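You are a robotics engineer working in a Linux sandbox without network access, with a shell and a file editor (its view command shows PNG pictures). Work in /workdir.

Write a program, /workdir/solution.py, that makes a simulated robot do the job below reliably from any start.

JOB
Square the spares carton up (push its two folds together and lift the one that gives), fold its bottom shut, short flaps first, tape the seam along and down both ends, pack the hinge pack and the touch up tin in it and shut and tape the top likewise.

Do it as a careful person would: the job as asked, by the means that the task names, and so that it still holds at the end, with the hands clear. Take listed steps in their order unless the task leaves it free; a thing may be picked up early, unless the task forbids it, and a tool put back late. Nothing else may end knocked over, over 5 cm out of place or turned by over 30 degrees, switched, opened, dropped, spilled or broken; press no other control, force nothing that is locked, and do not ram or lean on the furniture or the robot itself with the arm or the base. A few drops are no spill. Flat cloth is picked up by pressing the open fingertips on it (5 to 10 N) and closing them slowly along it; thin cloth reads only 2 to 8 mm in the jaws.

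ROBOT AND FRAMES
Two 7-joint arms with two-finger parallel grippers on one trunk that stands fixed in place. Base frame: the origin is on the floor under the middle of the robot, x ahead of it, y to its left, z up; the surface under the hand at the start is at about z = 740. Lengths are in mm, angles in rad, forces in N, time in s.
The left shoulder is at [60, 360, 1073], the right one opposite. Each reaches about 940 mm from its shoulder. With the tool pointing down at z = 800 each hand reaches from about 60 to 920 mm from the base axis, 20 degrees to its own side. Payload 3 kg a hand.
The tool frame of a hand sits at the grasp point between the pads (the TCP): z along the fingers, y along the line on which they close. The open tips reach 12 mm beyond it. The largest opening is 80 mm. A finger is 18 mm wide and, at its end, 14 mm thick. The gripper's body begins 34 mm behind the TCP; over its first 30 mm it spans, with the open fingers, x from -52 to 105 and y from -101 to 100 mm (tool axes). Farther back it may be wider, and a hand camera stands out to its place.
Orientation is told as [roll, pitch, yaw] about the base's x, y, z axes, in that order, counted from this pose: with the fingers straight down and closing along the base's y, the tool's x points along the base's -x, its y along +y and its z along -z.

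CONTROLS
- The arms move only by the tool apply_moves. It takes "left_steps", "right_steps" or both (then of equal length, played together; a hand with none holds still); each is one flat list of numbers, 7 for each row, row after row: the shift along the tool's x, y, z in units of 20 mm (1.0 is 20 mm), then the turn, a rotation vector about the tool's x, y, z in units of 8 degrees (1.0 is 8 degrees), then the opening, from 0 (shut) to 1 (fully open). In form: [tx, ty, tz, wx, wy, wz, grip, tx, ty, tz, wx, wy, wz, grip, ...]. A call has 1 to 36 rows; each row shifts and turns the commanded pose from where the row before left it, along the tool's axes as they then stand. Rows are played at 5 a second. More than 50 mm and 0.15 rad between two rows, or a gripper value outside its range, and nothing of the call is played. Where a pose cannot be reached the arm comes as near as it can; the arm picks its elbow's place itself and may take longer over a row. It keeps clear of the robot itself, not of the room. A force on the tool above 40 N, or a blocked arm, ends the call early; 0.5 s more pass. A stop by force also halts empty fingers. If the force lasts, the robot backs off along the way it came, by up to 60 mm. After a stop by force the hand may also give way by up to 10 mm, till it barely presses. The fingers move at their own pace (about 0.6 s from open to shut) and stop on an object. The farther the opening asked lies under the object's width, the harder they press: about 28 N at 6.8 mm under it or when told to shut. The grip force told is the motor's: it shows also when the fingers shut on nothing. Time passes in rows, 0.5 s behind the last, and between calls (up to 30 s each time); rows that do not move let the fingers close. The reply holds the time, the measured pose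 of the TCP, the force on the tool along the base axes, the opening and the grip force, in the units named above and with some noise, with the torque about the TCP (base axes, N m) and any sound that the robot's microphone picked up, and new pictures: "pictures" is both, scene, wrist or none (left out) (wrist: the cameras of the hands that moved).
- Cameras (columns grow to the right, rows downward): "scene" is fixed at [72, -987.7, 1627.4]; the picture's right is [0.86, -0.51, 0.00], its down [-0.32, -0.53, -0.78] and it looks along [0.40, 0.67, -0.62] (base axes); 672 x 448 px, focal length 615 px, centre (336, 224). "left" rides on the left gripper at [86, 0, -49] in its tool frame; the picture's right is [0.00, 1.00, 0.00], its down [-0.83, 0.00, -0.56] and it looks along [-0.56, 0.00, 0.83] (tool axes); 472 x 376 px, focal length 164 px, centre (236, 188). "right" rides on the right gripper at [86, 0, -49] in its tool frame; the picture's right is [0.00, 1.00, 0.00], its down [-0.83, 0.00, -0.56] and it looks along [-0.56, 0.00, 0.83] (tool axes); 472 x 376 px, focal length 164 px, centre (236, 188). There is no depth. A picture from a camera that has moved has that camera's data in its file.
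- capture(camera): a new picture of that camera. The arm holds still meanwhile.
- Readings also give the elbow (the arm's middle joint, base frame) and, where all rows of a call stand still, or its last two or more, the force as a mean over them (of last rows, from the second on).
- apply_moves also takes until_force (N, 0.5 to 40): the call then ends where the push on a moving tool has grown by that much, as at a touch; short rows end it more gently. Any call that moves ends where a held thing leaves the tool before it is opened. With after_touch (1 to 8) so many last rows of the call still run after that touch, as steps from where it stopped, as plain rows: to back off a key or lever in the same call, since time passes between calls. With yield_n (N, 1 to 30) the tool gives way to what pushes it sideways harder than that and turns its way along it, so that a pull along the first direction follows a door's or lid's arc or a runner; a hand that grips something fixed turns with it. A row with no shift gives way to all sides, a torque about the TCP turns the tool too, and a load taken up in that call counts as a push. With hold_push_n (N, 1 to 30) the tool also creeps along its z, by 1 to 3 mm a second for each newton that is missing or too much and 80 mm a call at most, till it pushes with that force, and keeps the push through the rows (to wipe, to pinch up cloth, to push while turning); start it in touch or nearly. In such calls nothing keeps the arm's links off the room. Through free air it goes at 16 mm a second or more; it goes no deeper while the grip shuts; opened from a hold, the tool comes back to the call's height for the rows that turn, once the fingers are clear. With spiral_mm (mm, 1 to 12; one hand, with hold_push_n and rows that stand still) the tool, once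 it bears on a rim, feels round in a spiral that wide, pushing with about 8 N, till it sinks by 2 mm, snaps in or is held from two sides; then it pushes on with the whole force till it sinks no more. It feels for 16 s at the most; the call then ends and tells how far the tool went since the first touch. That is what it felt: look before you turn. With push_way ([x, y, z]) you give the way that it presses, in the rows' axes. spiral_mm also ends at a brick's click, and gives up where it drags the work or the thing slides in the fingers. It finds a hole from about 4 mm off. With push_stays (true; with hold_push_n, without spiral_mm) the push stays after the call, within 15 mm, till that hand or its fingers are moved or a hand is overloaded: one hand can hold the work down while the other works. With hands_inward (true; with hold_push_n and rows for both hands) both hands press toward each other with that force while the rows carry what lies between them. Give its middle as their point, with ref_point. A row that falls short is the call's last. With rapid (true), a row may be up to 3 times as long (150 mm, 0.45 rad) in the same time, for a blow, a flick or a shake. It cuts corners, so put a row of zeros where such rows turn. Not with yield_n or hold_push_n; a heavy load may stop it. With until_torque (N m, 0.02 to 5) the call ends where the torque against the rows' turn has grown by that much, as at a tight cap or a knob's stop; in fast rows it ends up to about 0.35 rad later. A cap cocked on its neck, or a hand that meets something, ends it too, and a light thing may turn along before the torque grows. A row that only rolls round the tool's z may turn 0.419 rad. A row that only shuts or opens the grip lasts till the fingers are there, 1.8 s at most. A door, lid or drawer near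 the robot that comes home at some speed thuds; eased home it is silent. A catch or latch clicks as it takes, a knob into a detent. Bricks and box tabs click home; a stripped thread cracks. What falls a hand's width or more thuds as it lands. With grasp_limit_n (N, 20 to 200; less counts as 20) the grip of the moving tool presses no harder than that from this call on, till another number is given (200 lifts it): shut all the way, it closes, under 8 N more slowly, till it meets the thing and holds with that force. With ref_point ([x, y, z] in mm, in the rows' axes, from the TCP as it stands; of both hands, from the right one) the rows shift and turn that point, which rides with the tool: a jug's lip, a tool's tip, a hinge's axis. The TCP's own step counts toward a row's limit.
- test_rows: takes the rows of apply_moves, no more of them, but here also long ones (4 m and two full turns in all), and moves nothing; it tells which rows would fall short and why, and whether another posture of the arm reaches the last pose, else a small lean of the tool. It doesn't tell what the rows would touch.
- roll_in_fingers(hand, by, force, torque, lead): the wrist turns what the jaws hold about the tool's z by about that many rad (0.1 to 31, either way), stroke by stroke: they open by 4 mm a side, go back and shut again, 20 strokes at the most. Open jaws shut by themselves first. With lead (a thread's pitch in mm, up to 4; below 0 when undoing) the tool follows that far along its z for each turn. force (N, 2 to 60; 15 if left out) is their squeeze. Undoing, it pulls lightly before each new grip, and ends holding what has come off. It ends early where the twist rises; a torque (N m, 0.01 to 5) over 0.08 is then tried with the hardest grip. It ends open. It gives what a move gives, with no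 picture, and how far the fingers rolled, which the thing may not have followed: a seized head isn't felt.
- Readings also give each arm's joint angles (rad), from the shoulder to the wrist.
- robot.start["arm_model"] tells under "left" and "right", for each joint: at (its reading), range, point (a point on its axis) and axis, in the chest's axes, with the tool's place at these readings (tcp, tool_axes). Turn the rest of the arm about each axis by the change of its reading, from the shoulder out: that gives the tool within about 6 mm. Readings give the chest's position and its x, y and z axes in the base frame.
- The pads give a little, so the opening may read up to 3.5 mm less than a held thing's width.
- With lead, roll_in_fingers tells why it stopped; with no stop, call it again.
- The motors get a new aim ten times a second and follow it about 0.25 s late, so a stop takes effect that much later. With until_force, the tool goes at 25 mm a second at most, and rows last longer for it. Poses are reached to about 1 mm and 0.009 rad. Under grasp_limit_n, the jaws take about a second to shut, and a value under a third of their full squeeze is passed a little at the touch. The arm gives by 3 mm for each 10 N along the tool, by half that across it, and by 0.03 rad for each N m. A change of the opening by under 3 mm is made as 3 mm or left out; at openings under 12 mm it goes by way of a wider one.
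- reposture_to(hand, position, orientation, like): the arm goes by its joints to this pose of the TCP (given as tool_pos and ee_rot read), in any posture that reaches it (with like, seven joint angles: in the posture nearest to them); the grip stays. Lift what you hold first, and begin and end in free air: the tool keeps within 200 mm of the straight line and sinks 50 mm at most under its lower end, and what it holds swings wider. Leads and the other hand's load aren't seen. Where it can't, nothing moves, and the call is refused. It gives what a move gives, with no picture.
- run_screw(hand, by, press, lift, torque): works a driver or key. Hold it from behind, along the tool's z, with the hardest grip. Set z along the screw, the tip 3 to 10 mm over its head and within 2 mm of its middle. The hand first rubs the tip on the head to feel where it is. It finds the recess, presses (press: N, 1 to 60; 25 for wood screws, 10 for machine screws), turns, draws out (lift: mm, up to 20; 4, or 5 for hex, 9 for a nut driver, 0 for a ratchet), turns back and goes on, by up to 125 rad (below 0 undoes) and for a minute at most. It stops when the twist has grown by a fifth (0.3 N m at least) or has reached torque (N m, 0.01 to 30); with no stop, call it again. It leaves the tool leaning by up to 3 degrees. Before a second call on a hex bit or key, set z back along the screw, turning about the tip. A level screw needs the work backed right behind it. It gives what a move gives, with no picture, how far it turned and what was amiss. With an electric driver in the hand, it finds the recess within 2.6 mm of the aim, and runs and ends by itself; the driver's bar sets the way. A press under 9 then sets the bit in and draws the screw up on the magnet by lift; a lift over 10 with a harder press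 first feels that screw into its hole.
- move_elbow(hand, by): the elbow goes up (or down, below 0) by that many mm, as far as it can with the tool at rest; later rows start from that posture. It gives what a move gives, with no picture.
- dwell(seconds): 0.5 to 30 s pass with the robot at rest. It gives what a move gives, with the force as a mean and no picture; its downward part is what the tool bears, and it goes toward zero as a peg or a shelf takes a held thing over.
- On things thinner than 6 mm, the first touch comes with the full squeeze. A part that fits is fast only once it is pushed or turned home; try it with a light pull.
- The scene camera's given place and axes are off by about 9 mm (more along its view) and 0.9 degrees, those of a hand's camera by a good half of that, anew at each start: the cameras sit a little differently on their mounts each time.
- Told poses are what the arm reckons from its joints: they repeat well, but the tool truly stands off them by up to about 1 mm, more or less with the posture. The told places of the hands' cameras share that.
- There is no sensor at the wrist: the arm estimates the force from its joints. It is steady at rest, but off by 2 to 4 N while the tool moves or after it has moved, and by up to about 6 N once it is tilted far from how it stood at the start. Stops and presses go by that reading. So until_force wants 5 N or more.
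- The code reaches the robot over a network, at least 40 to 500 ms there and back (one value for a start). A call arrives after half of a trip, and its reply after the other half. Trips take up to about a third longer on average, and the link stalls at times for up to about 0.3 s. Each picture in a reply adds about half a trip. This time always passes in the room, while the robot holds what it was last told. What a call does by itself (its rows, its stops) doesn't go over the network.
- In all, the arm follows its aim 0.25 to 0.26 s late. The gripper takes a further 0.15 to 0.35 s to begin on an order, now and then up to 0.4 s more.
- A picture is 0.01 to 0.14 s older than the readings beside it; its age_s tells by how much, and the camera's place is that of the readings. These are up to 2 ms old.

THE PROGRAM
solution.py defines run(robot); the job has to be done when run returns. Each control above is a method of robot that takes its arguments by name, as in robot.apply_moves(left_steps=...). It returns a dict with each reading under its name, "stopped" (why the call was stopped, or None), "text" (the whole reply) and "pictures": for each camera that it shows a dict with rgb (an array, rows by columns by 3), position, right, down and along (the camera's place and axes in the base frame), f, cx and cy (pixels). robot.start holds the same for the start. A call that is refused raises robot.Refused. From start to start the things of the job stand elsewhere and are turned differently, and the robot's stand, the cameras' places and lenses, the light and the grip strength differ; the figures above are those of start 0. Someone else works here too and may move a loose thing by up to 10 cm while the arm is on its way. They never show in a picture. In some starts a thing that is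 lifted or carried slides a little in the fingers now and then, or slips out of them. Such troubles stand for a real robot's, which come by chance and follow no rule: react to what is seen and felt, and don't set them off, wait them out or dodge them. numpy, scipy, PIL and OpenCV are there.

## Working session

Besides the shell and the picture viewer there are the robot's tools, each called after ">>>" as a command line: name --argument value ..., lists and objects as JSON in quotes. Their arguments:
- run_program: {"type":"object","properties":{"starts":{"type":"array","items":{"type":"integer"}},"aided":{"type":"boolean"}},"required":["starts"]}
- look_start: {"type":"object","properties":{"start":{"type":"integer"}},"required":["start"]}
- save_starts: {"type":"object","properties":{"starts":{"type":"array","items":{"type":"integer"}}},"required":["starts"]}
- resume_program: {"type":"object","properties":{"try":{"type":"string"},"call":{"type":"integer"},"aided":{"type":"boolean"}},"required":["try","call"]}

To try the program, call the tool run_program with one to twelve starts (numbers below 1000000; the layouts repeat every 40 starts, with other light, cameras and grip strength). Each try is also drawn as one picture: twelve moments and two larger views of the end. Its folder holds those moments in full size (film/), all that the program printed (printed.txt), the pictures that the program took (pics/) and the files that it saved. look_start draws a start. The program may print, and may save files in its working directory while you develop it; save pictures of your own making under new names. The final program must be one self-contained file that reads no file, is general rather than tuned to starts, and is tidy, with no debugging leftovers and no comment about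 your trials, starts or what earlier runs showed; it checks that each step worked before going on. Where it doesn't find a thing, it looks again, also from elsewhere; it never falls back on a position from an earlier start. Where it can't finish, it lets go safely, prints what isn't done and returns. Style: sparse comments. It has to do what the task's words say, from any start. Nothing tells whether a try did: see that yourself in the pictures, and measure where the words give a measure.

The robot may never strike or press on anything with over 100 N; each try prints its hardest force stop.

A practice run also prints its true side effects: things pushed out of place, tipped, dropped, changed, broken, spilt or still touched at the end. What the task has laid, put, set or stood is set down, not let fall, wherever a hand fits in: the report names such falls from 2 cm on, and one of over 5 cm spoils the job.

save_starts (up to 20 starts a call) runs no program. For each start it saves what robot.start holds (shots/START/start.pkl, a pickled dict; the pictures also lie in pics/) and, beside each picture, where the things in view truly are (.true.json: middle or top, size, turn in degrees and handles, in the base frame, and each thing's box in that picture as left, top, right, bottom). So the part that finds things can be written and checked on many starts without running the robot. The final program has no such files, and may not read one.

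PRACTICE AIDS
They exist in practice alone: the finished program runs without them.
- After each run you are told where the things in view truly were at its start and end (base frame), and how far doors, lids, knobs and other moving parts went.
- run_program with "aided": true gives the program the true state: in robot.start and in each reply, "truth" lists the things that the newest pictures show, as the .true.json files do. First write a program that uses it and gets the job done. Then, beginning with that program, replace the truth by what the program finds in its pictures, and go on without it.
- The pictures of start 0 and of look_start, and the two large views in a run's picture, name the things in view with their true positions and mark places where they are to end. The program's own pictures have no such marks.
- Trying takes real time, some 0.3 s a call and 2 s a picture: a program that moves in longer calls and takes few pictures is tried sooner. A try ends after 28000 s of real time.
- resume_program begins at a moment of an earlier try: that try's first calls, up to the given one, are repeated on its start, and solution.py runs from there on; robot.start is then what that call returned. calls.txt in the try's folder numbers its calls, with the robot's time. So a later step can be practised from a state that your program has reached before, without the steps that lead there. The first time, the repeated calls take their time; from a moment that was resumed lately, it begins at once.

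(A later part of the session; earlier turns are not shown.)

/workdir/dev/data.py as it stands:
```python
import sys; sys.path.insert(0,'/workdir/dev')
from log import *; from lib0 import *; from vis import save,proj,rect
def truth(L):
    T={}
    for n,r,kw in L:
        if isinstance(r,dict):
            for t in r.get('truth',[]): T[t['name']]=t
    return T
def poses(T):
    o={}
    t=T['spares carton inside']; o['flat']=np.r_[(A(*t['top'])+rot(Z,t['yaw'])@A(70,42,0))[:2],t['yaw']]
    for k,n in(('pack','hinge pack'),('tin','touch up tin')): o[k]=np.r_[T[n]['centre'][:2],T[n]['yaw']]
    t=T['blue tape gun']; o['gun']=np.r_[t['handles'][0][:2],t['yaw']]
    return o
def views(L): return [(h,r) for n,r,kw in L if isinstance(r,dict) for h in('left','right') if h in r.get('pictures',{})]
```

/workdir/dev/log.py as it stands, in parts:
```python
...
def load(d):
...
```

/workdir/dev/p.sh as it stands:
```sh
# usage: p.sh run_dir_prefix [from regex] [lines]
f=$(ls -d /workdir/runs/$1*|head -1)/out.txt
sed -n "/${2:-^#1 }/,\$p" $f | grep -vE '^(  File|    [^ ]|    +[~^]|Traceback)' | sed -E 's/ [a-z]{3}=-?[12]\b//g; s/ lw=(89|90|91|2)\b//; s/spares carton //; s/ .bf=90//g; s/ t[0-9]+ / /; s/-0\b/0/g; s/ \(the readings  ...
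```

>>> run_program --starts '[76,40,36,35]' --aided true

```text
start 76: the program ran to its end; ended at 669 s after 264 calls; force stops 0; side effects: none; picture: runs/048_start76/film.png
truly, at the start (base frame, mm): spares carton middle [650.0, 40.0, 742.0], turned -90.0 degrees; hinge pack middle [604.0, 305.0, 760.0], turned -20.0 degrees; spares carton inside top [608.0, 40.0, 813.0], turned -90.0 degrees; touch up tin middle [780.0, 295.0, 769.0], turned -169.0 degrees; spares carton back bottom flap middle [566.0, -100.0, 751.0], turned to 0.0 degrees (shut 90.0, open 0.0); spares carton right bottom flap middle [570.0, -130.0, 744.0], turned to -0.0 degrees (shut 90.0, open 0.0); spares carton back wall middle [650.0, -100.0, 751.0], turned to 178.0 degrees (shut 90.0, open 0.0); spares carton right wall middle [650.0, -130.0, 744.0], turned to 2.0 degrees (shut 90.0, open 0.0); spares carton front bottom flap middle [566.0, 40.0, 742.0], turned to 0.0 degrees (shut 90.0, open 0.0); spares carton left bottom flap middle [570.0, 70.0, 748.0], turned to 0.0 degrees (shut 90.0, open 0.0); spares carton left wall middle [650.0, 70.0, 748.0], turned to 2.0 degrees (shut 90.0, open 0.0); spares carton back top flap middle [734.0, -100.0, 751.0], turned to 0.0 degrees (shut 90.0, open 0.0); spares carton right top flap middle [730.0, -130.0, 744.0], turned to -0.0 degrees (shut 90.0, open 0.0); circuit breaker middle [635.0, 525.0, 778.0], turned -90.0 degrees; spares carton front top flap middle [734.0, 40.0, 742.0], turned to 0.0 degrees (shut 90.0, open 0.0); spares carton left top flap middle [730.0, 70.0, 748.0], turned to 0.0 degrees (shut 90.0, open 0.0)
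truly, at the end (base frame, mm): spares carton middle [595.0, 52.0, 790.0], turned 0.0 degrees; spares carton front top flap middle [595.0, 17.0, 838.0], turned to 90.3 degrees (shut 90.0, open 0.0); spares carton back top flap middle [596.0, -56.0, 838.0], turned to 90.3 degrees (shut 90.0, open 0.0); spares carton left top flap middle [529.0, -20.0, 834.0], turned to 90.0 degrees (shut 90.0, open 0.0); spares carton right top flap middle [661.0, -19.0, 834.0], turned to 90.0 degrees (shut 90.0, open 0.0); spares carton back wall middle [596.0, -91.0, 790.0], turned to 90.2 degrees (shut 90.0, open 0.0); spares carton left wall middle [493.0, -20.0, 790.0], turned to 89.8 degrees (shut 90.0, open 0.0); blue tape gun middle [666.0, -348.0, 769.0], turned 10.0 degrees
truly, parts that move: spares carton back bottom flap turns from 90 (shut) to 0 (open) degrees: 0 at the start, 0 to 90.3 on the way, 90 at the end; spares carton right bottom flap turns from 90 (shut) to 0 (open) degrees: -0 at the start, -0 to 92.3 on the way, 89.7 at the end; spares carton back wall turns from 90 (shut) to 0 (open) degrees: 178 at the start, 81.2 to 178 on the way, 90.2 at the end; spares carton right wall turns from 90 (shut) to 0 (open) degrees: 2 at the start, 2 to 98.8 on the way, 89.8 at the end; spares carton front bottom flap turns from 90 (shut) to 0 (open) degrees: 0 at the start, 0 to 90.3 on the way, 90 at the end; spares carton left bottom flap turns from 90 (shut) to 0 (open) degrees: 0 at the start, 0 to 93.5 on the way, 89.7 at the end; spares carton left wall turns from 90 (shut) to 0 (open) degrees: 2 at the start, 2 to 98.8 on the way, 89.8 at the end; spares carton back top flap turns from 90 (shut) to 0 (open) degrees: 0 at the start, -66.2 to 90.3 on the way, 90.3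 at the end

start 40: the program ran to its end; ended at 409 s after 213 calls; force stops 0; side effects: none; picture: runs/048_start40/film.png
truly, at the start (base frame, mm): spares carton middle [704.0, -206.0, 742.0], turned -100.0 degrees; hinge pack middle [542.0, 132.0, 760.0], turned 125.0 degrees; spares carton inside top [663.0, -199.0, 813.0], turned -100.0 degrees; touch up tin middle [648.0, 19.0, 769.0], turned -95.0 degrees; circuit breaker middle [635.0, 325.0, 778.0], turned -90.0 degrees; circuit breaker middle [635.0, 375.0, 778.0], turned -90.0 degrees; circuit breaker middle [765.0, 340.0, 778.0], turned -90.0 degrees; thumb screw middle [535.0, 410.0, 758.0], turned -90.0 degrees; fault current switch middle [635.0, 440.0, 778.0], turned -90.0 degrees; circuit breaker middle [765.0, 390.0, 778.0], turned -90.0 degrees; spares carton back bottom flap middle [597.0, -329.0, 751.0], turned to 0.0 degrees (shut 90.0, open 0.0); circuit breaker middle [765.0, 440.0, 778.0], turned -90.0 degrees; spares carton back wall middle [680.0, -344.0, 751.0], turned to 178.0 degrees (shut 90.0, open 0.0); spares carton front bottom flap middle [622.0, -192.0, 742.0], turned to 0.0 degrees (shut 90.0, open 0.0); spares carton left bottom flap middle [631.0, -163.0, 748.0], turned to 0.0 degrees (shut 90.0, open 0.0); spares carton back top flap middle [762.0, -359.0, 751.0], turned to 0.0 degrees (shut 90.0, open 0.0)
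truly, at the end (base frame, mm): hinge pack middle [524.0, 266.0, 760.0], turned -90.0 degrees; touch up tin middle [745.0, 222.0, 769.0], turned -160.0 degrees; circuit breaker middle [635.0, 325.0, 778.0], turned -90.0 degrees; blue tape gun middle [718.0, -542.0, 769.0], turned -9.0 degrees; circuit breaker middle [635.0, 375.0, 778.0], turned -90.0 degrees; circuit breaker middle [765.0, 340.0, 778.0], turned -90.0 degrees; thumb screw middle [535.0, 410.0, 758.0], turned -90.0 degrees; fault current switch middle [635.0, 440.0, 778.0], turned -90.0 degrees; circuit breaker middle [765.0, 390.0, 778.0], turned -90.0 degrees
truly, parts that move: spares carton back bottom flap turns from 90 (shut) to 0 (open) degrees: 0 at the start, -0.4 to 90.3 on the way, 90.3 at the end; spares carton back wall turns from 90 (shut) to 0 (open) degrees: 178 at the start, 79.7 to 178 on the way, 90.3 at the end; spares carton front bottom flap turns from 90 (shut) to 0 (open) degrees: 0 at the start, 0 to 90.3 on the way, 90.3 at the end; spares carton left bottom flap turns from 90 (shut) to 0 (open) degrees: 0 at the start, 0 to 93.7 on the way, 90 at the end; spares carton back top flap turns from 90 (shut) to 0 (open) degrees: 0 at the start, -0.6 to 2 on the way, 1.7 at the end; spares carton left wall turns from 90 (shut) to 0 (open) degrees: 2 at the start, 2 to 100.3 on the way, 89.7 at the end; spares carton left top flap turns from 90 (shut) to 0 (open) degrees: 0 at the start, 0 to 0 on the way, 0 at the end; spares carton front top flap turns from 90 (shut) to 0 (open) degrees: 0 at the start, -0.1 to 1.3 on the way, 0.4 at the end

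start 36: the program ran to its end; ended at 649 s after 268 calls; force stops 0; side effects: none; picture: runs/048_start36/film.png
truly, at the start (base frame, mm): spares carton middle [650.0, 40.0, 742.0], turned -90.0 degrees; hinge pack middle [604.0, 305.0, 760.0], turned -20.0 degrees; spares carton inside top [608.0, 40.0, 813.0], turned -90.0 degrees; touch up tin middle [780.0, 295.0, 769.0], turned -169.0 degrees; spares carton back bottom flap middle [566.0, -100.0, 751.0], turned to 0.0 degrees (shut 90.0, open 0.0); spares carton back wall middle [650.0, -100.0, 751.0], turned to 178.0 degrees (shut 90.0, open 0.0); thumb screw middle [535.0, 610.0, 758.0], turned -90.0 degrees; spares carton front bottom flap middle [566.0, 40.0, 742.0], turned to 0.0 degrees (shut 90.0, open 0.0); spares carton back top flap middle [734.0, -100.0, 751.0], turned to 0.0 degrees (shut 90.0, open 0.0); spares carton left bottom flap middle [570.0, 70.0, 748.0], turned to 0.0 degrees (shut 90.0, open 0.0); spares carton left wall middle [650.0, 70.0, 748.0], turned to 2.0 degrees (shut 90.0, open 0.0); blue tape gun middle [659.0, -346.0, 769.0], turned 10.0 degrees; fault current switch middle [635.0, 640.0, 778.0], turned -90.0 degrees; spares carton front top flap middle [734.0, 40.0, 742.0], turned to 0.0 degrees (shut 90.0, open 0.0); spares carton left top flap middle [730.0, 70.0, 748.0], turned to 0.0 degrees (shut 90.0, open 0.0); circuit breaker middle [635.0, 575.0, 778.0], turned -90.0 degrees
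truly, at the end (base frame, mm): spares carton middle [596.0, 52.0, 790.0], turned 0.0 degrees; spares carton back top flap middle [595.0, -56.0, 838.0], turned to 90.3 degrees (shut 90.0, open 0.0); spares carton front top flap middle [595.0, 16.0, 838.0], turned to 90.3 degrees (shut 90.0, open 0.0); spares carton left top flap middle [529.0, -20.0, 834.0], turned to 90.0 degrees (shut 90.0, open 0.0); spares carton right top flap middle [662.0, -20.0, 834.0], turned to 90.0 degrees (shut 90.0, open 0.0); spares carton back wall middle [595.0, -92.0, 790.0], turned to 90.2 degrees (shut 90.0, open 0.0); spares carton left wall middle [494.0, -20.0, 790.0], turned to 89.8 degrees (shut 90.0, open 0.0); blue tape gun middle [663.0, -350.0, 769.0], turned 10.0 degrees; spares carton leaflet middle [989.0, -40.0, 873.0], turned -90.0 degrees
truly, parts that move: spares carton back bottom flap turns from 90 (shut) to 0 (open) degrees: 0 at the start, 0 to 90.3 on the way, 90 at the end; spares carton back wall turns from 90 (shut) to 0 (open) degrees: 178 at the start, 80.6 to 178 on the way, 90.2 at the end; spares carton front bottom flap turns from 90 (shut) to 0 (open) degrees: 0 at the start, 0 to 90.3 on the way, 90 at the end; spares carton back top flap turns from 90 (shut) to 0 (open) degrees: 0 at the start, -67.2 to 90.3 on the way, 90.3 at the end; spares carton left bottom flap turns from 90 (shut) to 0 (open) degrees: 0 at the start, 0 to 94 on the way, 89.7 at the end; spares carton left wall turns from 90 (shut) to 0 (open) degrees: 2 at the start, 2 to 99.4 on the way, 89.8 at the end; spares carton front top flap turns from 90 (shut) to 0 (open) degrees: 0 at the start, -66.8 to 90.3 on the way, 90.3 at the end; spares carton left top flap turns from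 90 (shut) to 0 (open) degrees: 0 at the start, -0.9 to 93.3 on the way, 90 at the end

start 35: the program ran to its end; ended at 26 s after 10 calls; force stops 0; side effects: none; picture: runs/048_start35/film.png
truly, at the start (base frame, mm): spares carton middle [624.0, -99.0, 742.0], turned -63.0 degrees; hinge pack middle [698.0, 113.0, 760.0], turned 53.0 degrees; spares carton inside top [586.0, -119.0, 813.0], turned -63.0 degrees; touch up tin middle [818.0, 56.0, 769.0], turned 137.0 degrees; spares carton back bottom flap middle [614.0, -262.0, 751.0], turned to 0.0 degrees (shut 90.0, open 0.0); spares carton front bottom flap middle [549.0, -138.0, 742.0], turned to 0.0 degrees (shut 90.0, open 0.0); spares carton back wall middle [688.0, -223.0, 751.0], turned to 178.0 degrees (shut 90.0, open 0.0); circuit breaker middle [685.0, 375.0, 778.0], turned -90.0 degrees; spares carton left bottom flap middle [539.0, -109.0, 748.0], turned to 0.0 degrees (shut 90.0, open 0.0); circuit breaker middle [685.0, 425.0, 778.0], turned -90.0 degrees; thumb screw middle [585.0, 460.0, 758.0], turned -90.0 degrees; spares carton left wall middle [610.0, -73.0, 748.0], turned to 2.0 degrees (shut 90.0, open 0.0); spares carton back top flap middle [763.0, -185.0, 751.0], turned to 0.0 degrees (shut 90.0, open 0.0); blue tape gun middle [701.0, -527.0, 769.0], turned 8.0 degrees; spares carton left top flap middle [681.0, -36.0, 748.0], turned to 0.0 degrees (shut 90.0, open 0.0); fault current switch middle [685.0, 490.0, 778.0], turned -90.0 degrees
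truly, at the end (base frame, mm): spares carton middle [624.0, -99.0, 742.0], turned -63.0 degrees; hinge pack middle [698.0, 113.0, 760.0], turned 53.0 degrees; spares carton inside top [586.0, -119.0, 813.0], turned -63.0 degrees; touch up tin middle [818.0, 56.0, 769.0], turned 137.0 degrees; spares carton left top flap middle [681.0, -36.0, 748.0], turned to 0.0 degrees (shut 90.0, open 0.0); spares carton front top flap middle [698.0, -61.0, 742.0], turned to 0.0 degrees (shut 90.0, open 0.0); spares carton back bottom flap middle [614.0, -262.0, 751.0], turned to 0.0 degrees (shut 90.0, open 0.0); spares carton left wall middle [610.0, -73.0, 748.0], turned to 2.0 degrees (shut 90.0, open 0.0); spares carton back top flap middle [763.0, -185.0, 751.0], turned to 0.0 degrees (shut 90.0, open 0.0); spares carton back wall middle [688.0, -223.0, 751.0], turned to 178.0 degrees (shut 90.0, open 0.0); spares carton front bottom flap middle [549.0, -138.0, 742.0], turned to 0.0 degrees (shut 90.0, open 0.0); blue tape gun middle [701.0, -527.0, 769.0], turned 8.0 degrees; spares carton left bottom flap middle [539.0, -109.0, 748.0], turned to 0.0 degrees (shut 90.0, open 0.0); circuit breaker middle [815.0, 390.0, 778.0], turned -90.0 degrees; circuit breaker middle [685.0, 375.0, 778.0], turned -90.0 degrees; spares carton leaflet middle [1023.0, -251.0, 873.0], turned -97.0 degrees
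truly, parts that move: spares carton back bottom flap turns from 90 (shut) to 0 (open) degrees: 0 at the start, 0 to 0 on the way, 0 at the end; spares carton front bottom flap turns from 90 (shut) to 0 (open) degrees: 0 at the start, 0 to 0 on the way, 0 at the end; spares carton back wall turns from 90 (shut) to 0 (open) degrees: 178 at the start, 178 to 178 on the way, 178 at the end; spares carton left bottom flap turns from 90 (shut) to 0 (open) degrees: 0 at the start, 0 to 0 on the way, 0 at the end; spares carton left wall turns from 90 (shut) to 0 (open) degrees: 2 at the start, 2 to 2 on the way, 2 at the end; spares carton back top flap turns from 90 (shut) to 0 (open) degrees: 0 at the start, 0 to 0 on the way, 0 at the end; spares carton left top flap turns from 90 (shut) to 0 (open) degrees: 0 at the start, 0 to 0 on the way, 0 at the end; spares carton front top flap turns from 90 (shut) to 0 (open) degrees: 0 at the start, 0 to 0 on the way, 0 at the end
```

```bash
cd /workdir; python3 dev/sum.py 048; sh dev/p.sh 048_start35 '^#1 ' 40 | cut -c1-150
```

```text
048_start35 #10 back_off:543 t26 lay0 F(3, '#8 retrace:533') pack q0.70 e0.6 tin q0.83 e0.2 gun q0.78 e0.8
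      #7 hover:722 t21 out of reach, approached as far as the arm can: row 3 (row 3
      #7 Could not set aside: a pose was out of reach.
      #8 retrace:533 t22 out of reach, approached as far as the arm can: row 1 (row 1
      #9 back_off:543 t24 out of reach, approached as far as the arm can: row 6 (row 6
      #10 back_off:543 t26 out of reach, approached as far as the arm can: row 6 (row 6
      #10 Stopped, as a pose was out of reach. Still to do: square the carton, shut and tape the bottom, pack the hinge 
048_start36 #268 see_carton:701 t648 lay41 F(22, '#25 lift_fold:853') pack q0.70 e3.2 tin q0.71 e2.4 gun q0.67 e2.2 carton q0.75 e2.4
      #163 put_in:1077 t386 stopped in row 4 (left hand): the held thing left the tool; 
      #163 Could not put in: the hand is empty.
048_start40 #213 back_off:543 t409 lay88 F(30, '#68 fold_long_flaps:929') pack q0.85 e2.0 tin q0.72 e2.5 gun q0.78 e2.2 carton q0.04 e2.8
      #128 draw_tape:1019 t298 heard: rip, snap, rip, thud, thud
      #213 Stopped, as the carton was not found. Still to do: shut and tape the bottom, pack the hinge pack, pack the tou
048_start76 #264 see_carton:701 t669 lay36 F(20, '#26 lift_fold:854') pack q0.84 e2.2 tin q0.60 e1.9 gun q0.73 e1.0 carton q0.75 e2.8
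      #145 put_in:1077 t365 stopped in row 4 (left hand): the held thing left the tool; 
      #145 Could not put in: the hand is empty.
#1 look_round:659 L[559 420 1081] F[-1 -1 0] R[559 -421 1080] F[2 1 -2]  
#2 look_round:659 L[520 180 1049] F[0 0 -2] R[519 -179 1049] F[2 0 -1] 
#3 look_round:659 L[600 130 1080] F[1 -1 0] R[600 -131 1081] F[0 -1 -2] 
#4 look_round:659 L[700 200 1020] F[0 0 0] R[700 -200 1020] F[0 0 -2] 
#5 look_round:659 L[649 381 1060] F[1 -2 0] R[650 -380 1059] F[0 0 0]  
   SEE hinge pack q0.70 [697.5 112.4  52.3] {} err [0.5 0.6 0.7]
   SEE touch up tin q0.83 [818.1  55.8 -13.4] {} err [ 0.1 0.2 29.6]
   SEE tape gun q0.78 [ 610.2 -556.3    7.6] {} err [0.8  0.7 0.4]
#6 pick:738 L[783 69 1060] F[-1 -1 -1] R[559 -335 1060] F[0 2 -1] 
#7 hover:722 L[801 62 979] F[0 0 -1] left hand out of reach: row 3 (row 3: the arm is stretched; short by 24.0 mm and 0.0 rad)
Could not set aside: a pose was out of reach.
#8 retrace:533 L[803 61 969] F[0 -2 -1] R[559 -335 1060] F[2 1 -2] left hand out of reach: row 1 (row 1: the arm is stretched; short by 20.0 mm and 0.
#9 back_off:543 L[800 62 984] F[-1 -1 -1] R[559 -335 1060] F[1 1 -1] left hand out of reach: row 6 (row 6: the arm is stretched; short by 16.0 mm and 
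#10 back_off:543 L[798 63 998] F[1 1 -2] R[559 -335 1060] F[1 0 -1] left hand out of reach: row 6 (row 6: the arm is stretched; short by 16.0 mm and 0
Stopped, as a pose was out of reach. Still to do: square the carton, shut and tape the bottom, pack the hinge pack, pack the touch up tin, shut and ta
```

```bash
cd /workdir; sh dev/p.sh 048_start40 'take_gun' 50 | cut -c1-170 | sed 's/bbf=4. fbf=4. lbf=8. rbf=8. //'
```

```text
#86 take_gun:771 R[561 -334 1061] F[1 -1 0] 
#87 hover:722 R[695 -554 915] F[1 0 -1] 
   SEE tape gun q0.78 [ 605.  -541.2   -9.3] {} err [ 1.  -2.2 0.3]
#88 take_gun:774 R[664 -552 818] F[1 -1 0] 
#89 take_gun:775 R[664 -552 768] F[1 -1 0] 
#90 take_gun:777 R[664 -552 767] F[2 -1 0] w22.1 in[61 -1 -2] p0 d0 
#91 take_gun:783 R[700 -560 863] F[2 -1 -5] w22.1 in[61 0 -1] p0 d0 
#92 take_gun:784 R[700 -559 1034] F[2 -1 -6] w22.1 in[61 0 -2] p0 d1 
#93 see_carton:701 L[596 97 1079] F[-3 -1 -1] in[61 -1 -1] p0 d1 
   SEE q0.94 [595.1 -28.9   0.2] {'corner': 90, 'bottom_short': 90, 'bottom_long': 40, 'long_skew': 1} err [ 0.1 -1.9  0.2]
#94 draw_tape:1011 L[523 -30 1002] F[0 0 1] in[62 0 -1] p0 d0 
#95 draw_tape:1012 L[523 -31 927] F[1 0 18] R[700 -559 1034] F[3 0 -6] w22.1 bbf=86 fbf=84 lbf=89 rbf=89 in[61 0 -2] p0 d1 
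#96 draw_tape:1013 L[523 -31 924] F[-3 1 21] w50.2 in[61 0 -1] p0 d1 
#97 draw_tape:1014 L[523 -31 924] F[-3 0 22] w50.2 R[786 -27 1028] F[1 0 -4] w22.1 in[61 1 -1] p0 d0 
#98 lay:1000 L[523 -31 924] F[-2 0 20] w50.2 R[766 -28 1028] F[5 0 -5] w22.3 in[61 2 -1] p1 d0 
#99 lay:1000 L[523 -31 924] F[-2 0 20] w50.2 R[763 -29 1028] F[6 0 -6] w22.9 in[60 4 -1] p3 d0 
#100 lay:1000 L[523 -31 924] F[-2 0 20] w50.2 R[760 -28 1027] F[7 -1 -5] w24.1 in[60 8 -1] p6 d0 
#101 lay:1000 L[523 -31 924] F[-1 0 20] w50.2 R[757 -28 1027] F[6 -1 -4] w25.6 in[58 12 0] p11 d0 
#102 lay:1000 L[523 -31 924] F[-2 0 20] w50.2 R[754 -29 1028] F[7 -1 -6] w27.8 in[55 16 -1] p16 d0 
#103 lay:1000 L[523 -31 924] F[-3 0 21] w50.2 R[752 -30 1028] F[8 -1 -4] w29.8 in[51 20 -4] p20 d3 
#104 lay:1000 L[523 -31 924] F[-3 0 20] w50.2 R[766 -28 1044] F[5 -1 -5] w30.0 in[51 20 -4] p21 d3 heard: rip
#105 lay:1000 L[523 -31 924] F[-2 0 20] w50.2 R[766 -28 1066] F[5 0 -5] w30.0 in[52 20 -4] p20 d4 heard: rip
#106 draw_tape:1016 L[523 -31 924] F[-2 0 20] w50.2 R[774 -28 1065] F[2 -1 -4] w22.1 in[50 1 -4] p0 d3 
#107 draw_tape:1017 L[523 -31 924] F[-2 0 20] w50.1 R[707 -28 1104] F[6 0 -2] w22.9 in[49 4 -4] p3 d3 heard: rip
#108 lay:1000 L[523 -31 924] F[-3 0 21] w50.1 R[707 -28 1094] F[5 -1 -4] w22.9 in[50 3 -4] p3 d3 
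#109 lay:1000 L[523 -31 924] F[-3 0 20] w50.1 R[708 -28 1092] F[4 -1 -4] w22.9 in[50 4 -4] p3 d3 
#110 lay:1000 L[523 -31 924] F[-3 0 21] w50.1 R[707 -28 1091] F[4 0 -5] w22.9 in[50 3 -4] p3 d3 
#111 lay:1000 L[523 -31 924] F[-3 0 20] w50.1 R[708 -28 1090] F[5 0 -4] w22.9 in[50 4 -4] p3 d3 
#112 lay:1000 L[523 -31 924] F[-3 0 20] w50.1 R[707 -28 1088] F[5 0 -5] w22.9 in[50 3 -4] p3 d3 
#113 lay:1000 L[523 -31 924] F[-3 0 20] w50.1 R[708 -28 1087] F[4 -1 -4] w22.9 in[50 4 -4] p3 d3 
#114 lay:1000 L[523 -31 924] F[-2 0 20] w50.1 R[693 -29 1094] F[6 0 -5] w24.3 in[49 7 -4] p7 d3 heard: rip
#115 lay:1000 L[523 -31 924] F[-2 0 20] w50.1 R[676 -28 1094] F[6 0 -5] w24.6 in[49 7 -4] p7 d3 
#116 lay:1000 L[523 -31 924] F[-3 0 20] w50.1 R[676 -28 1092] F[5 -1 -4] w24.6 in[48 7 -4] p8 d3 
#117 lay:1000 L[523 -31 924] F[-3 0 20] w50.1 R[675 -28 1091] F[5 -1 -3] w24.6 in[49 8 -4] p8 d3 
#118 lay:1000 L[523 -31 924] F[-3 0 21] w50.1 R[676 -28 1090] F[5 -2 -4] w24.6 in[49 7 -4] p8 d3 
#119 lay:1000 L[523 -31 924] F[-3 0 20] w50.1 R[676 -28 1089] F[6 -1 -4] w24.6 in[48 8 -4] p8 d3 
#120 lay:1000 L[523 -31 924] F[-3 0 20] w50.1 R[676 -28 1087] F[5 -1 -5] w24.6 in[49 8 -4] p8 d3 
#121 lay:1000 L[523 -31 924] F[-2 0 20] w50.1 R[660 -27 1095] F[6 0 -3] w25.9 in[47 11 -4] p12 d3 heard: rip
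#122 lay:1000 L[523 -31 924] F[-1 -1 20] w50.1 R[642 -27 1094] F[5 -1 -2] w26.1 in[46 11 -4] p12 d3 
#123 lay:1000 L[523 -31 924] F[-2 0 20] w50.1 R[643 -27 1094] F[4 -2 1] w26.1 in[48 11 -4] p12 d3 
#124 lay:1000 L[523 -31 924] F[-2 0 20] w50.1 R[643 -28 1092] F[5 -2 -1] w26.1 in[47 11 -3] p12 d3 
#125 lay:1000 L[523 -31 924] F[-2 0 20] w50.1 R[643 -28 1091] F[5 -2 -1] w26.2 in[47 11 -5] p13 d3 
#126 lay:1000 L[523 -31 924] F[-3 0 21] w50.1 R[643 -28 1089] F[5 -1 -2] w26.6 in[47 12 -4] p13 d3 
#127 lay:1000 L[523 -31 924] F[-2 0 20] w50.1 R[643 -28 1087] F[4 -1 -1] w26.6 in[47 11 -4] p12 d3 
#128 draw_tape:1019 L[523 -29 982] F[0 0 2]  in[45 1 -4] p-1 d3 heard: rip, snap, rip, thud, thud
#129 draw_tape:1020 L[575 26 963] F[-5 -1 4]  in[45 1 -4] p-1 d3 
#130 draw_tape:1021 L[576 26 916] F[-2 -1 3]  in[45 1 -4] p-1 d3 
#131 lay:1000 R[620 -28 1094] F[2 0 -5] w22.1  in[44 1 -4] p0 d3 
#132 lay:1000 R[620 -28 1092] F[1 -1 -5] w22.1  in[44 1 -4] p0 d3 
#133 lay:1000 R[620 -28 1091] F[2 0 -5] w22.1  in[45 1 -4] p0 d3 
```

View /workdir/runs/048_start40/film.png

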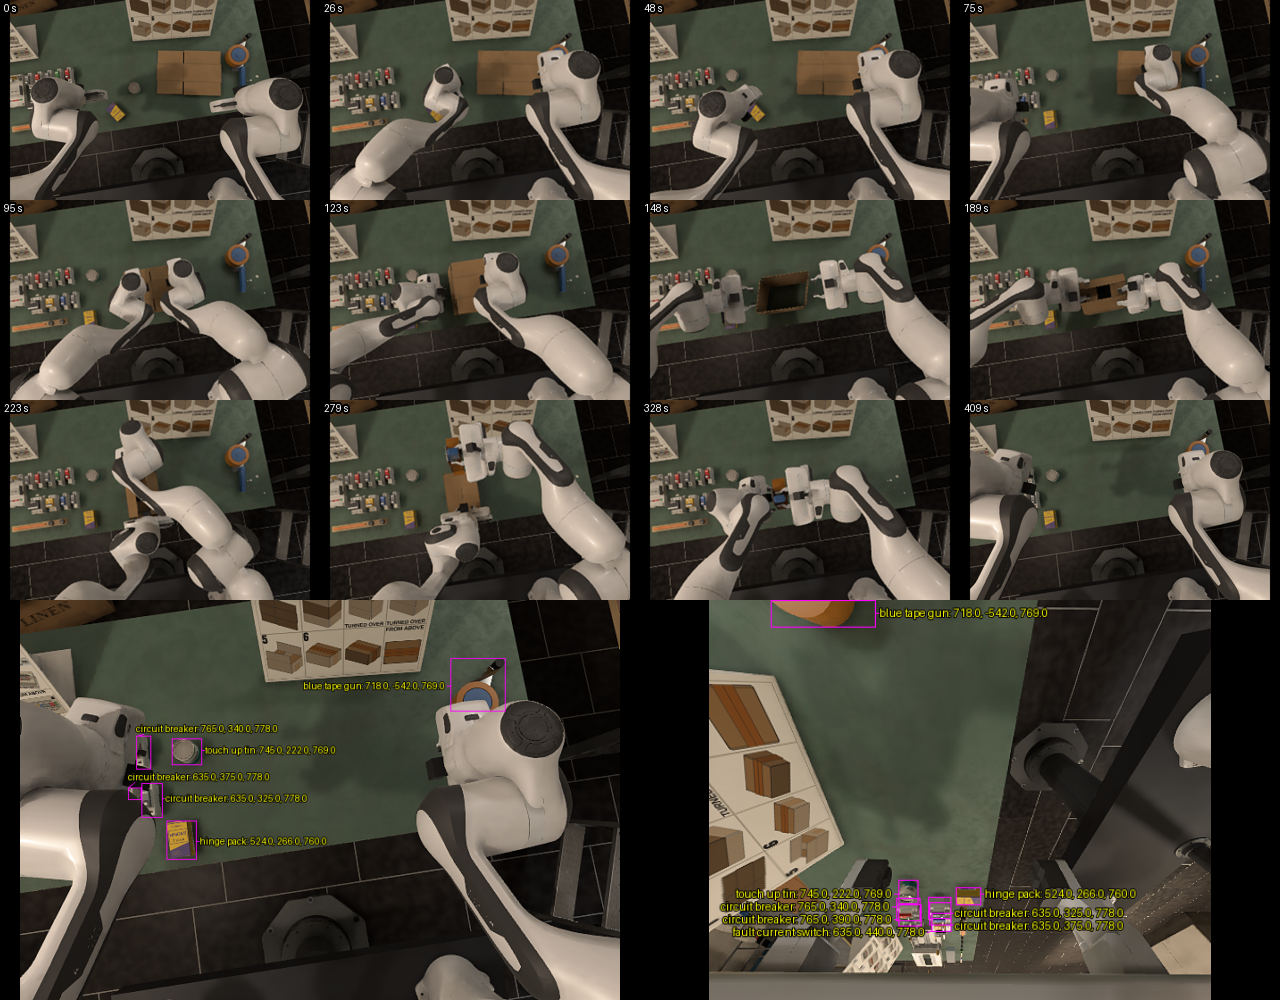

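```bash
cd /workdir; cat dev/x3.py; sed -n '/REPLAY DONE/,$p' runs/045_start40/out.txt | head -40 | sed -E 's/ [a-z]{2,3}=-?[0-9]+//g; s/L\[[^]]*\] F\[[^]]*\]( w[0-9.]*)? //' | cut -c1-150
```

```text
def _gun():
    t=_S['T'].get('blue tape gun'); a=_S['arms']
    if not t: return
    p,R=a.pose('right'); G=R@DOWN
    h=G.T@(vec(*t['handles'][0])-p); c=G.T@(vec(*t['centre'])-vec(*t['handles'][0]))
    print('      GUN grip at',-h,'pry %.1f droop %.1f'%(np.degrees(np.arctan2(c[1],c[0]))-11.2,-np.degrees(np.arctan2(c[2],c[0]))),'T',(G.T@vec(*a.reply['right_ft_torque'])*1000).round(),a.reply['right_grasp_force'])
def tape(self,end):
    arms,carton,gun=self.arms,self.carton,self.gun; _S['arms']=arms
    arms.move(right=[self.resting("right")])
    self.hover("right", gun, lambda: (gun.at(50,0,27), pointing_down(wrap(gun.yaw))))
    GR=vec(60,0,28)
    def raised(share,up=0,o=0):
        turn=rot(Z,wrap(gun.yaw)*(1-share)-25*share)@rot(Y,25*share)@rot(X,60*share)
        pivot=vec(235,-33.5,0)
        low=((drum(0,0,12,[0]))@turn.T)[:,2].min()
        return gun.at(*pivot)+turn@(GR-pivot)+(up-low)*Z,turn@DOWN,o
    def mv(*a,**k): arms.move(*a,**k); _gun()
    arms.move(right=[raised(0,50,.7)],step=25)
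    arms.move(right=[raised(0,0,.7)],step=5,until_force=12)
    arms.grip("right",0,grasp_limit_n=200); _gun()
    for s in(0,.25,.5,.75): mv(right=[raised(s+d) for d in np.linspace(.05,.25,5)])
    mv(right=[raised(1,150)],step=15,pictures='both')
    top, yaw = self.rim()[0] + 5.75 * Z, wrap(carton.yaw, 180)
    def roller(ahead, up, pitch, aside=0,twist=0):
        g = rot(Y, pitch) @ rot(X, 90)
        return placed(top, yaw, (vec(ahead, aside, up) - g @ (self.ROLLER - GR), rot(Y,twist)@g @ DOWN, 0))
    def on_flaps(up, opening=1.0):
        return placed(top, yaw, tip_at(vec(-75, 0, up), rot(Z, 90) @ inward(30), opening, TRAILING_EDGE))
    arms.move(left=[on_flaps(80)])
    arms.move(left=[on_flaps(-3)], step=6)
    arms.move(left=[on_flaps(-7, 0.6)], step=2)
    mv(right=[roller(120, 70, 60, -200), roller(135, 40, 100), roller(130, -48, 100)])
    mv(right=[roller(118, -48, 100)]*3,left=[on_flaps(-7, 0.6)]*3,pictures='both')
    GR[0]=62.4
    def on_side(up, ahead=-20, aside=55):
        return placed(top, yaw, tip_at(vec(ahead, aside, up), inward(35), 1, TRAILING_EDGE))
    def lay(poses,most):
        press=0
        for pose in poses:
            arms.heard.clear()
            mv(right=[pose(press)],step=5)
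            while 'rip' not in arms.heard and press<most:
                press+=1; mv(right=[pose(press)],step=5)
            print('   PIECE',press)
        return press
    mv(right=[roller(114.3,-66,100)],step=5)
    for z in range(-66,1,3): mv(right=[roller(114.3,z,100,0,13)],step=5,turn=2)
    mv(right=[roller(114.3,0,100)],turn=2)
    mv(right=[roller(116,12,100),roller(110,18,90),roller(102,18,82)],step=5)
    for x in range(102,30,-3): mv(right=[roller(x,11,82)],step=5)
    arms.move(left=[on_flaps(60, 0.6)], step=10)
    arms.move(left=[on_side(90, -130, 160), on_side(40)])
    arms.move(left=[on_side(-7)], step=6)
    for x in range(30,-103,-3): mv(right=[roller(x,11,np.interp(x,(-100,0),(72,82)))],step=5)
    mv(right=[roller(-101,18,70),roller(-120,14,30),roller(-120,0,20)],step=8)
    for z in range(0,-67,-3): mv(right=[roller(-111,z,20,0,-1.5)],step=5)
    for pitch in (35,43, 47, 51, 55):
        mv(right=[roller(-112, -58, pitch)], step=5)
        if "snap" in arms.heard: break
    arms.move(right=[roller(-140, -55, 47), roller(-140, 60, 47)], step=15)
    arms.move(left=[on_side(60)], step=10)
    arms.move(right=[roller(-40, 60, 47, -300)])
    arms.move(left=[(top+vec(-60,0,110),pointing_down(0),1)]*2,pictures='both')
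    arms.move(left=[(top+vec(0,60,130),pointing_down(-90),1)]*2,pictures='both')
    arms.move(left=[(top+vec(110,20,90),pointing_down(-170),1)]*2,pictures='both')
    raise KeyError
Job.tape=tape
REPLAY DONE
#99 mv:1137 t262 R[780 -29 1026] F[2 -0 -4] w22.1 
      GUN grip at [62.3  0.5  0.8] pry -0.7 droop 0.1 T [ -78.   99. -159.] 20.0
#100 mv:1137 t268 R[775 -29 1006] F[1 -0 -4] w22.1 
      GUN grip at [62.2  1.1  1.1] pry -0.6 droop -0.5 T [  17.   75. -110.] 19.7
#101 mv:1137 t270 R[777 -30 1007] F[5 -0 -5] w25.6 
      GUN grip at [58.5 12.5  0.6] pry 10.5 droop 0.2 T [ 20.  62. 560.] 20.2
#102 mv:1137 t270 R[777 -30 1010] F[5 -1 -5] w25.6 
      GUN grip at [58.6 12.1  0.7] pry 10.5 droop 0.1 T [-40. 104. 530.] 19.7
#103 mv:1137 t271 R[777 -30 1012] F[5 0 -5] w25.6 
      GUN grip at [58.2 12.1  0.7] pry 10.7 droop 0.1 T [-36.  93. 520.] 20.1
#104 mv:1137 t272 R[777 -30 1016] F[5 1 -5] w25.6 
      GUN grip at [58.4 12.6  0.7] pry 10.7 droop 0.1 T [-92. 232. 630.] 20.4
#105 mv:1137 t273 R[777 -30 1018] F[6 -0 -5] w25.6 
      GUN grip at [59.2 12.9  0.6] pry 10.7 droop 0.1 T [-122.   92.  570.] 19.4
#106 mv:1137 t274 R[777 -30 1022] F[5 0 -5] w25.6 
      GUN grip at [59.1 12.   0.1] pry 10.2 droop 0.1 T [-37. 147. 490.] 19.6
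#107 mv:1137 t274 R[777 -30 1025] F[4 -0 -4] w25.6 heard: rip
      GUN grip at [58.9 12.4  0.7] pry 10.6 droop 0.1 T [ 43.  82. 530.] 19.8
#108 mv:1137 t275 R[777 -30 1028] F[4 0 -5] w25.8 
      GUN grip at [58.7 12.5  0.4] pry 10.7 droop 0.1 T [ 53.  86. 470.] 20.4
#109 mv:1137 t276 R[777 -30 1032] F[4 -1 -5] w25.8 
      GUN grip at [59.3 12.1  0.9] pry 10.2 droop 0.1 T [ 24. 129. 380.] 20.2
#110 mv:1137 t277 R[777 -30 1034] F[5 -0 -5] w25.8 
      GUN grip at [59.1 12.6 -0.1] pry 10.7 droop 0.1 T [-85.  53. 460.] 19.8
#111 mv:1137 t278 R[776 -30 1037] F[4 0 -5] w25.8 heard: rip
      GUN grip at [58.4 12.1  0.6] pry 10.0 droop 0.0 T [ 24. 129. 570.] 19.8
#112 mv:1137 t279 R[776 -30 1040] F[5 1 -4] w25.8 
      GUN grip at [58.7 12.2  1. ] pry 10.0 droop 0.0 T [ 76.  -1. 580.] 20.3
#113 mv:1137 t279 R[777 -30 1043] F[5 0 -4] w25.8 
      GUN grip at [58.4 12.4  0.3] pry 10.7 droop 0.1 T [-85.  53. 550.] 20.3
#114 mv:1137 t280 R[776 -30 1046] F[5 -0 -6] w25.8 
      GUN grip at [58.3 12.6  1. ] pry 10.5 droop 0.0 T [-159.  238.  460.] 20.2
#115 mv:1137 t281 R[777 -30 1050] F[4 -1 -5] w25.8 
      GUN grip at [58.2 12.1  1. ] pry 10.7 droop 0.1 T [ -7. 235. 449.] 19.6
#116 mv:1137 t282 R[776 -30 1053] F[6 -1 -6] w25.8 
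      GUN grip at [58.4 11.8  0.5] pry 10.0 droop 0.0 T [-137.  237.  580.] 20.0
#117 mv:1137 t283 R[777 -30 1056] F[5 -1 -5] w25.8 heard: rip
      GUN grip at [59.1 12.5  0.7] pry 10.1 droop 0.1 T [-22. 111. 630.] 20.1
#118 mv:1137 t284 R[776 -30 1058] F[6 -0 -5] w25.8 
```

```bash
cd /workdir; cat dev/rips.py; for r in 044_start40 045_start40 047_start61; do echo $r; python3 dev/rips.py $r | head -20; done
```

```text
exec(open('/workdir/dev/t.py').read())
for d in sys.argv[1:]:
  L=load(glob.glob('runs/'+d+'*')[0]); last=None; print(d); T={}
  for k,(n,r,kw) in enumerate(L):
    if not isinstance(r,dict): continue
    T.update({t['name']:t for t in r.get('truth',[])})
    g=T.get('blue tape gun'); c=T.get('spares carton inside')
    if not g or 'right_tool_pos' not in r: continue
    p=vec(*r['right_tool_pos']); G=Rotation.from_euler('xyz',r['right_ee_rot']).as_matrix()
    w=r['right_gripper_width']
    if not 20<w<35: continue
    h=vec(*g['handles'][0]); cc=G.T@(vec(*g['centre'])-h); a=np.degrees(np.arctan2(cc[1],cc[0]))-10.6
    ro=h+G@rot(Z,a)@vec(235,-33.5,0)-vec(*c['top'][:2],908.75)
    s=re.findall('heard: (.*)',r['text'])
    if s: print(k,last[::2].round(),ro[::2].round(),s)
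    last=ro
044_start40
044_start40
105 [116. -43.] [114. -42.] ['rip']
108 [116. -26.] [116. -27.] ['rip']
110 [113.  -9.] [116. -10.] ['rip']
113 [116.  -3.] [91. 12.] ['rip']
126 [90. 11.] [73. 11.] ['rip']
127 [73. 11.] [33. 12.] ['rip']
140 [21. 12.] [ 4. 12.] ['rip']
141 [ 4. 12.] [-9. 11.] ['rip']
142 [-9. 11.] [-19.  12.] ['rip']
143 [-19.  12.] [-41.  11.] ['rip']
144 [-41.  11.] [-65.  12.] ['rip']
145 [-65.  12.] [-116.   -9.] ['rip']
146 [-116.   -9.] [-116.  -11.] ['rip']
148 [-116.  -29.] [-115.  -28.] ['rip']
149 [-115.  -28.] [-116.  -46.] ['rip']
154 [-115.  -61.] [-119.  -61.] ['snap']
045_start40
045_start40
107 [114. -52.] [116. -50.] ['rip']
111 [116. -40.] [113. -37.] ['rip']
117 [113. -21.] [113. -18.] ['rip']
128 [106.   7.] [105.   7.] ['rip']
153 [82. 11.] [78. 11.] ['rip']
158 [67. 11.] [64. 11.] ['rip']
164 [50. 12.] [44. 11.] ['rip']
168 [37. 12.] [32. 12.] ['rip']
174 [17. 11.] [13. 11.] ['rip']
178 [ 3. 12.] [-1. 12.] ['rip']
184 [-17.  11.] [-21.  11.] ['rip']
189 [-34.  11.] [-40.  11.] ['rip']
193 [-50.  11.] [-52.  11.] ['rip']
198 [-68.  11.] [-116.   -5.] ['rip']
199 [-116.   -5.] [-116.  -19.] ['rip']
200 [-116.  -19.] [-116.  -21.] ['rip']
207 [-115.  -39.] [-117.  -44.] ['rip']
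227 [-138.  -70.] [-150.   46.] ['snap']
047_start61
047_start61
96 [129. -45.] [117. -47.] ['rip']
97 [117. -47.] [114. -31.] ['rip']
98 [114. -31.] [114. -10.] ['rip']
101 [89. 19.] [91. 11.] ['rip']
102 [91. 11.] [76. 11.] ['rip']
103 [76. 11.] [59. 11.] ['rip']
104 [59. 11.] [43. 11.] ['rip']
105 [43. 11.] [26. 11.] ['rip']
109 [25. 11.] [ 7. 12.] ['rip']
110 [ 7. 12.] [-9. 12.] ['rip']
111 [-9. 12.] [-25.  12.] ['rip']
112 [-25.  12.] [-41.  12.] ['rip']
113 [-41.  12.] [-60.  12.] ['rip']
114 [-60.  12.] [-75.  12.] ['rip']
115 [-75.  12.] [-91.  12.] ['rip']
117 [-120.   -6.] [-116.   -7.] ['rip']
118 [-116.   -7.] [-117.  -29.] ['rip']
119 [-117.  -29.] [-117.  -46.] ['rip']
121 [-117.  -57.] [-118.  -57.] ['snap']
```

```bash
cd /workdir; cat > /tmp/v.py <<'EOF'
exec(open('/workdir/dev/t.py').read())
L=load('/workdir/runs/048_start40'); ims=[]
for k,(n,r,kw) in enumerate(L):
    if isinstance(r,dict) and 'right' in r.get('pictures',{}) and 20<r['right_gripper_width']<35:
        print(k); ims.append(r['pictures']['right']['rgb'])
cv2.imwrite('v/a.png',np.hstack(ims)[...,::-1])
EOF
python3 /tmp/v.py; grep -E '^#(92|97|20[5-9]) ' runs/048_start40/out.txt | cut -c1-200
```

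```text
92
97
202
#92 take_gun:784 t250 R[700 -559 1034] F[2 -1 -6] w22.1 bbf=40 fbf=40 ftf=1 lbf=86 lw=90 rbf=86 in[61 -0 -2] p0 d1 
#97 draw_tape:1014 t263 L[523 -31 924] F[-3 0 22] w50.2 R[786 -27 1028] F[1 -0 -4] w22.1 bbf=90 btf=2 fbf=90 lbf=90 lw=90 rbf=90 in[61 1 -1] p-0 d0 
#205 see_carton:701 t390 L[615 200 1139] F[-4 -2 1]  in[45 -0 -4] p-0 d3 
#206 put_gun_back:788 t395 R[703 -561 887] F[2 0 -4] w22.1  in[44 -1 -4] p-0 d3 
#207 put_gun_back:789 t399 R[667 -552 768] F[0 -2 -2] w22.1  in[45 -1 -4] p0 d1 
#208 put_gun_back:790 t400 R[667 -553 767] F[0 -2 -1]  
#209 put_gun_back:791 t401 R[666 -553 836] F[-0 -1 -0]  
```

View /workdir/v/a.png

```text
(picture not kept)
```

```bash
cd /workdir; cat > /tmp/v.py <<'EOF'
import json,glob,numpy as np
R=[]
for s in range(40):
    T={}
    for f in glob.glob(f'/workdir/shots/{s}/pics/*.true.json'):
        j=json.load(open(f)); 
        for t in (j if isinstance(j,list) else j.get('things',j.get('truth'))): T[t['name']]=t
    o=f'{s:2d}'
    for n in('hinge pack','touch up tin'):
        if n in T:
            c=np.array(T[n]['centre'][:2]); d=c-(60,360); r=np.hypot(*d)
            R.append((round(r),s,n[-4:],c.round().tolist(),round(T[n]['yaw']),round(np.degrees(np.arctan2(d[1],d[0])))))
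        else: print(s,n,'missing')
for r in sorted(R)[::-1][:14]: print(r)
P=np.array([r[3] for r in R]); print(P.min(0),P.max(0))
EOF
python3 /tmp/v.py; cat dev/kin.py
```

```text
(888, 15, 'pack', [864.0, -17.0], -100, -25)
(848, 30, ' tin', [856.0, 69.0], -145, -20)
(832, 17, 'pack', [838.0, 65.0], 23, -21)
(817, 35, ' tin', [818.0, 56.0], 137, -22)
(812, 4, 'pack', [835.0, 118.0], -2, -17)
(812, 2, ' tin', [865.0, 252.0], -124, -8)
(799, 10, ' tin', [806.0, 73.0], 52, -21)
(797, 16, ' tin', [827.0, 143.0], 117, -16)
(790, 37, ' tin', [835.0, 207.0], -122, -11)
(788, 38, ' tin', [807.0, 110.0], -133, -19)
(787, 19, ' tin', [797.0, 85.0], 41, -20)
(787, 6, ' tin', [844.0, 286.0], -85, -5)
(782, 39, ' tin', [783.0, 62.0], -7, -22)
(778, 31, ' tin', [753.0, 6.0], 105, -27)
[524. -17.] [865. 361.]
import numpy as np,pickle
from scipy.spatial.transform import Rotation as Rot
M=pickle.load(open('/workdir/shots/0/start.pkl','rb'))['arm_model']
CH=np.array([0,0,1073.])
def rv(a,t):
    K=np.array([[0,-a[2],a[1]],[a[2],0,-a[0]],[-a[1],a[0],0]]); return np.eye(3)+np.sin(t)*K+(1-np.cos(t))*K@K
class Arm:
    def __init__(s,h):
        m=M[h]; s.h=h; s.at=np.array(m['at']); s.lim=np.array(m['range']); s.pt=np.array(m['point'])+CH
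        s.ax=np.array(m['axis']); s.ax/=np.linalg.norm(s.ax,axis=1)[:,None]; s.tcp=np.array(m['tcp'])+CH; s.R=np.array(m['tool_axes']).T
    def fk(s,q):
        R=np.eye(3);t=np.zeros(3);P=[];Ax=[]
        for i in range(7):
            P.append(R@s.pt[i]+t);Ax.append(R@s.ax[i])
            r=rv(s.ax[i],q[i]-s.at[i]); t=t+R@(s.pt[i]-r@s.pt[i]); R=R@r
        return R@s.tcp+t,R@s.R,np.array(P),np.array(Ax)
    def ik(s,p,R,q,it=30,bias=0.):
        q=np.array(q,float)
        for k in range(it):
            p1,R1,P,Ax=s.fk(q)
            e=np.r_[(p-p1)/300,Rot.from_matrix(R@R1.T).as_rotvec()]
            if np.abs(e).max()<1e-4 and k>0: break
            J=np.vstack([np.cross(Ax,p1-P).T/300,Ax.T]); free=np.ones(7,bool)
            for _ in range(3):
                Jf=J*free; Ji=Jf.T@np.linalg.inv(Jf@Jf.T+1e-3*np.eye(6)); dq=Ji@e
                dq*=min(1,.3/np.abs(dq).max()) if np.abs(dq).max()>0 else 1
                bad=((q+dq<s.lim[:,0])|(q+dq>s.lim[:,1]))&free
                if not bad.any(): break
                q=np.where(bad,np.clip(q+dq,*s.lim.T),q); free&=~bad
            q=np.clip(q+dq,*s.lim.T)
        return q,np.abs(e).max()
    def margin(s,q): return np.minimum(q-s.lim[:,0],s.lim[:,1]-q)
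```

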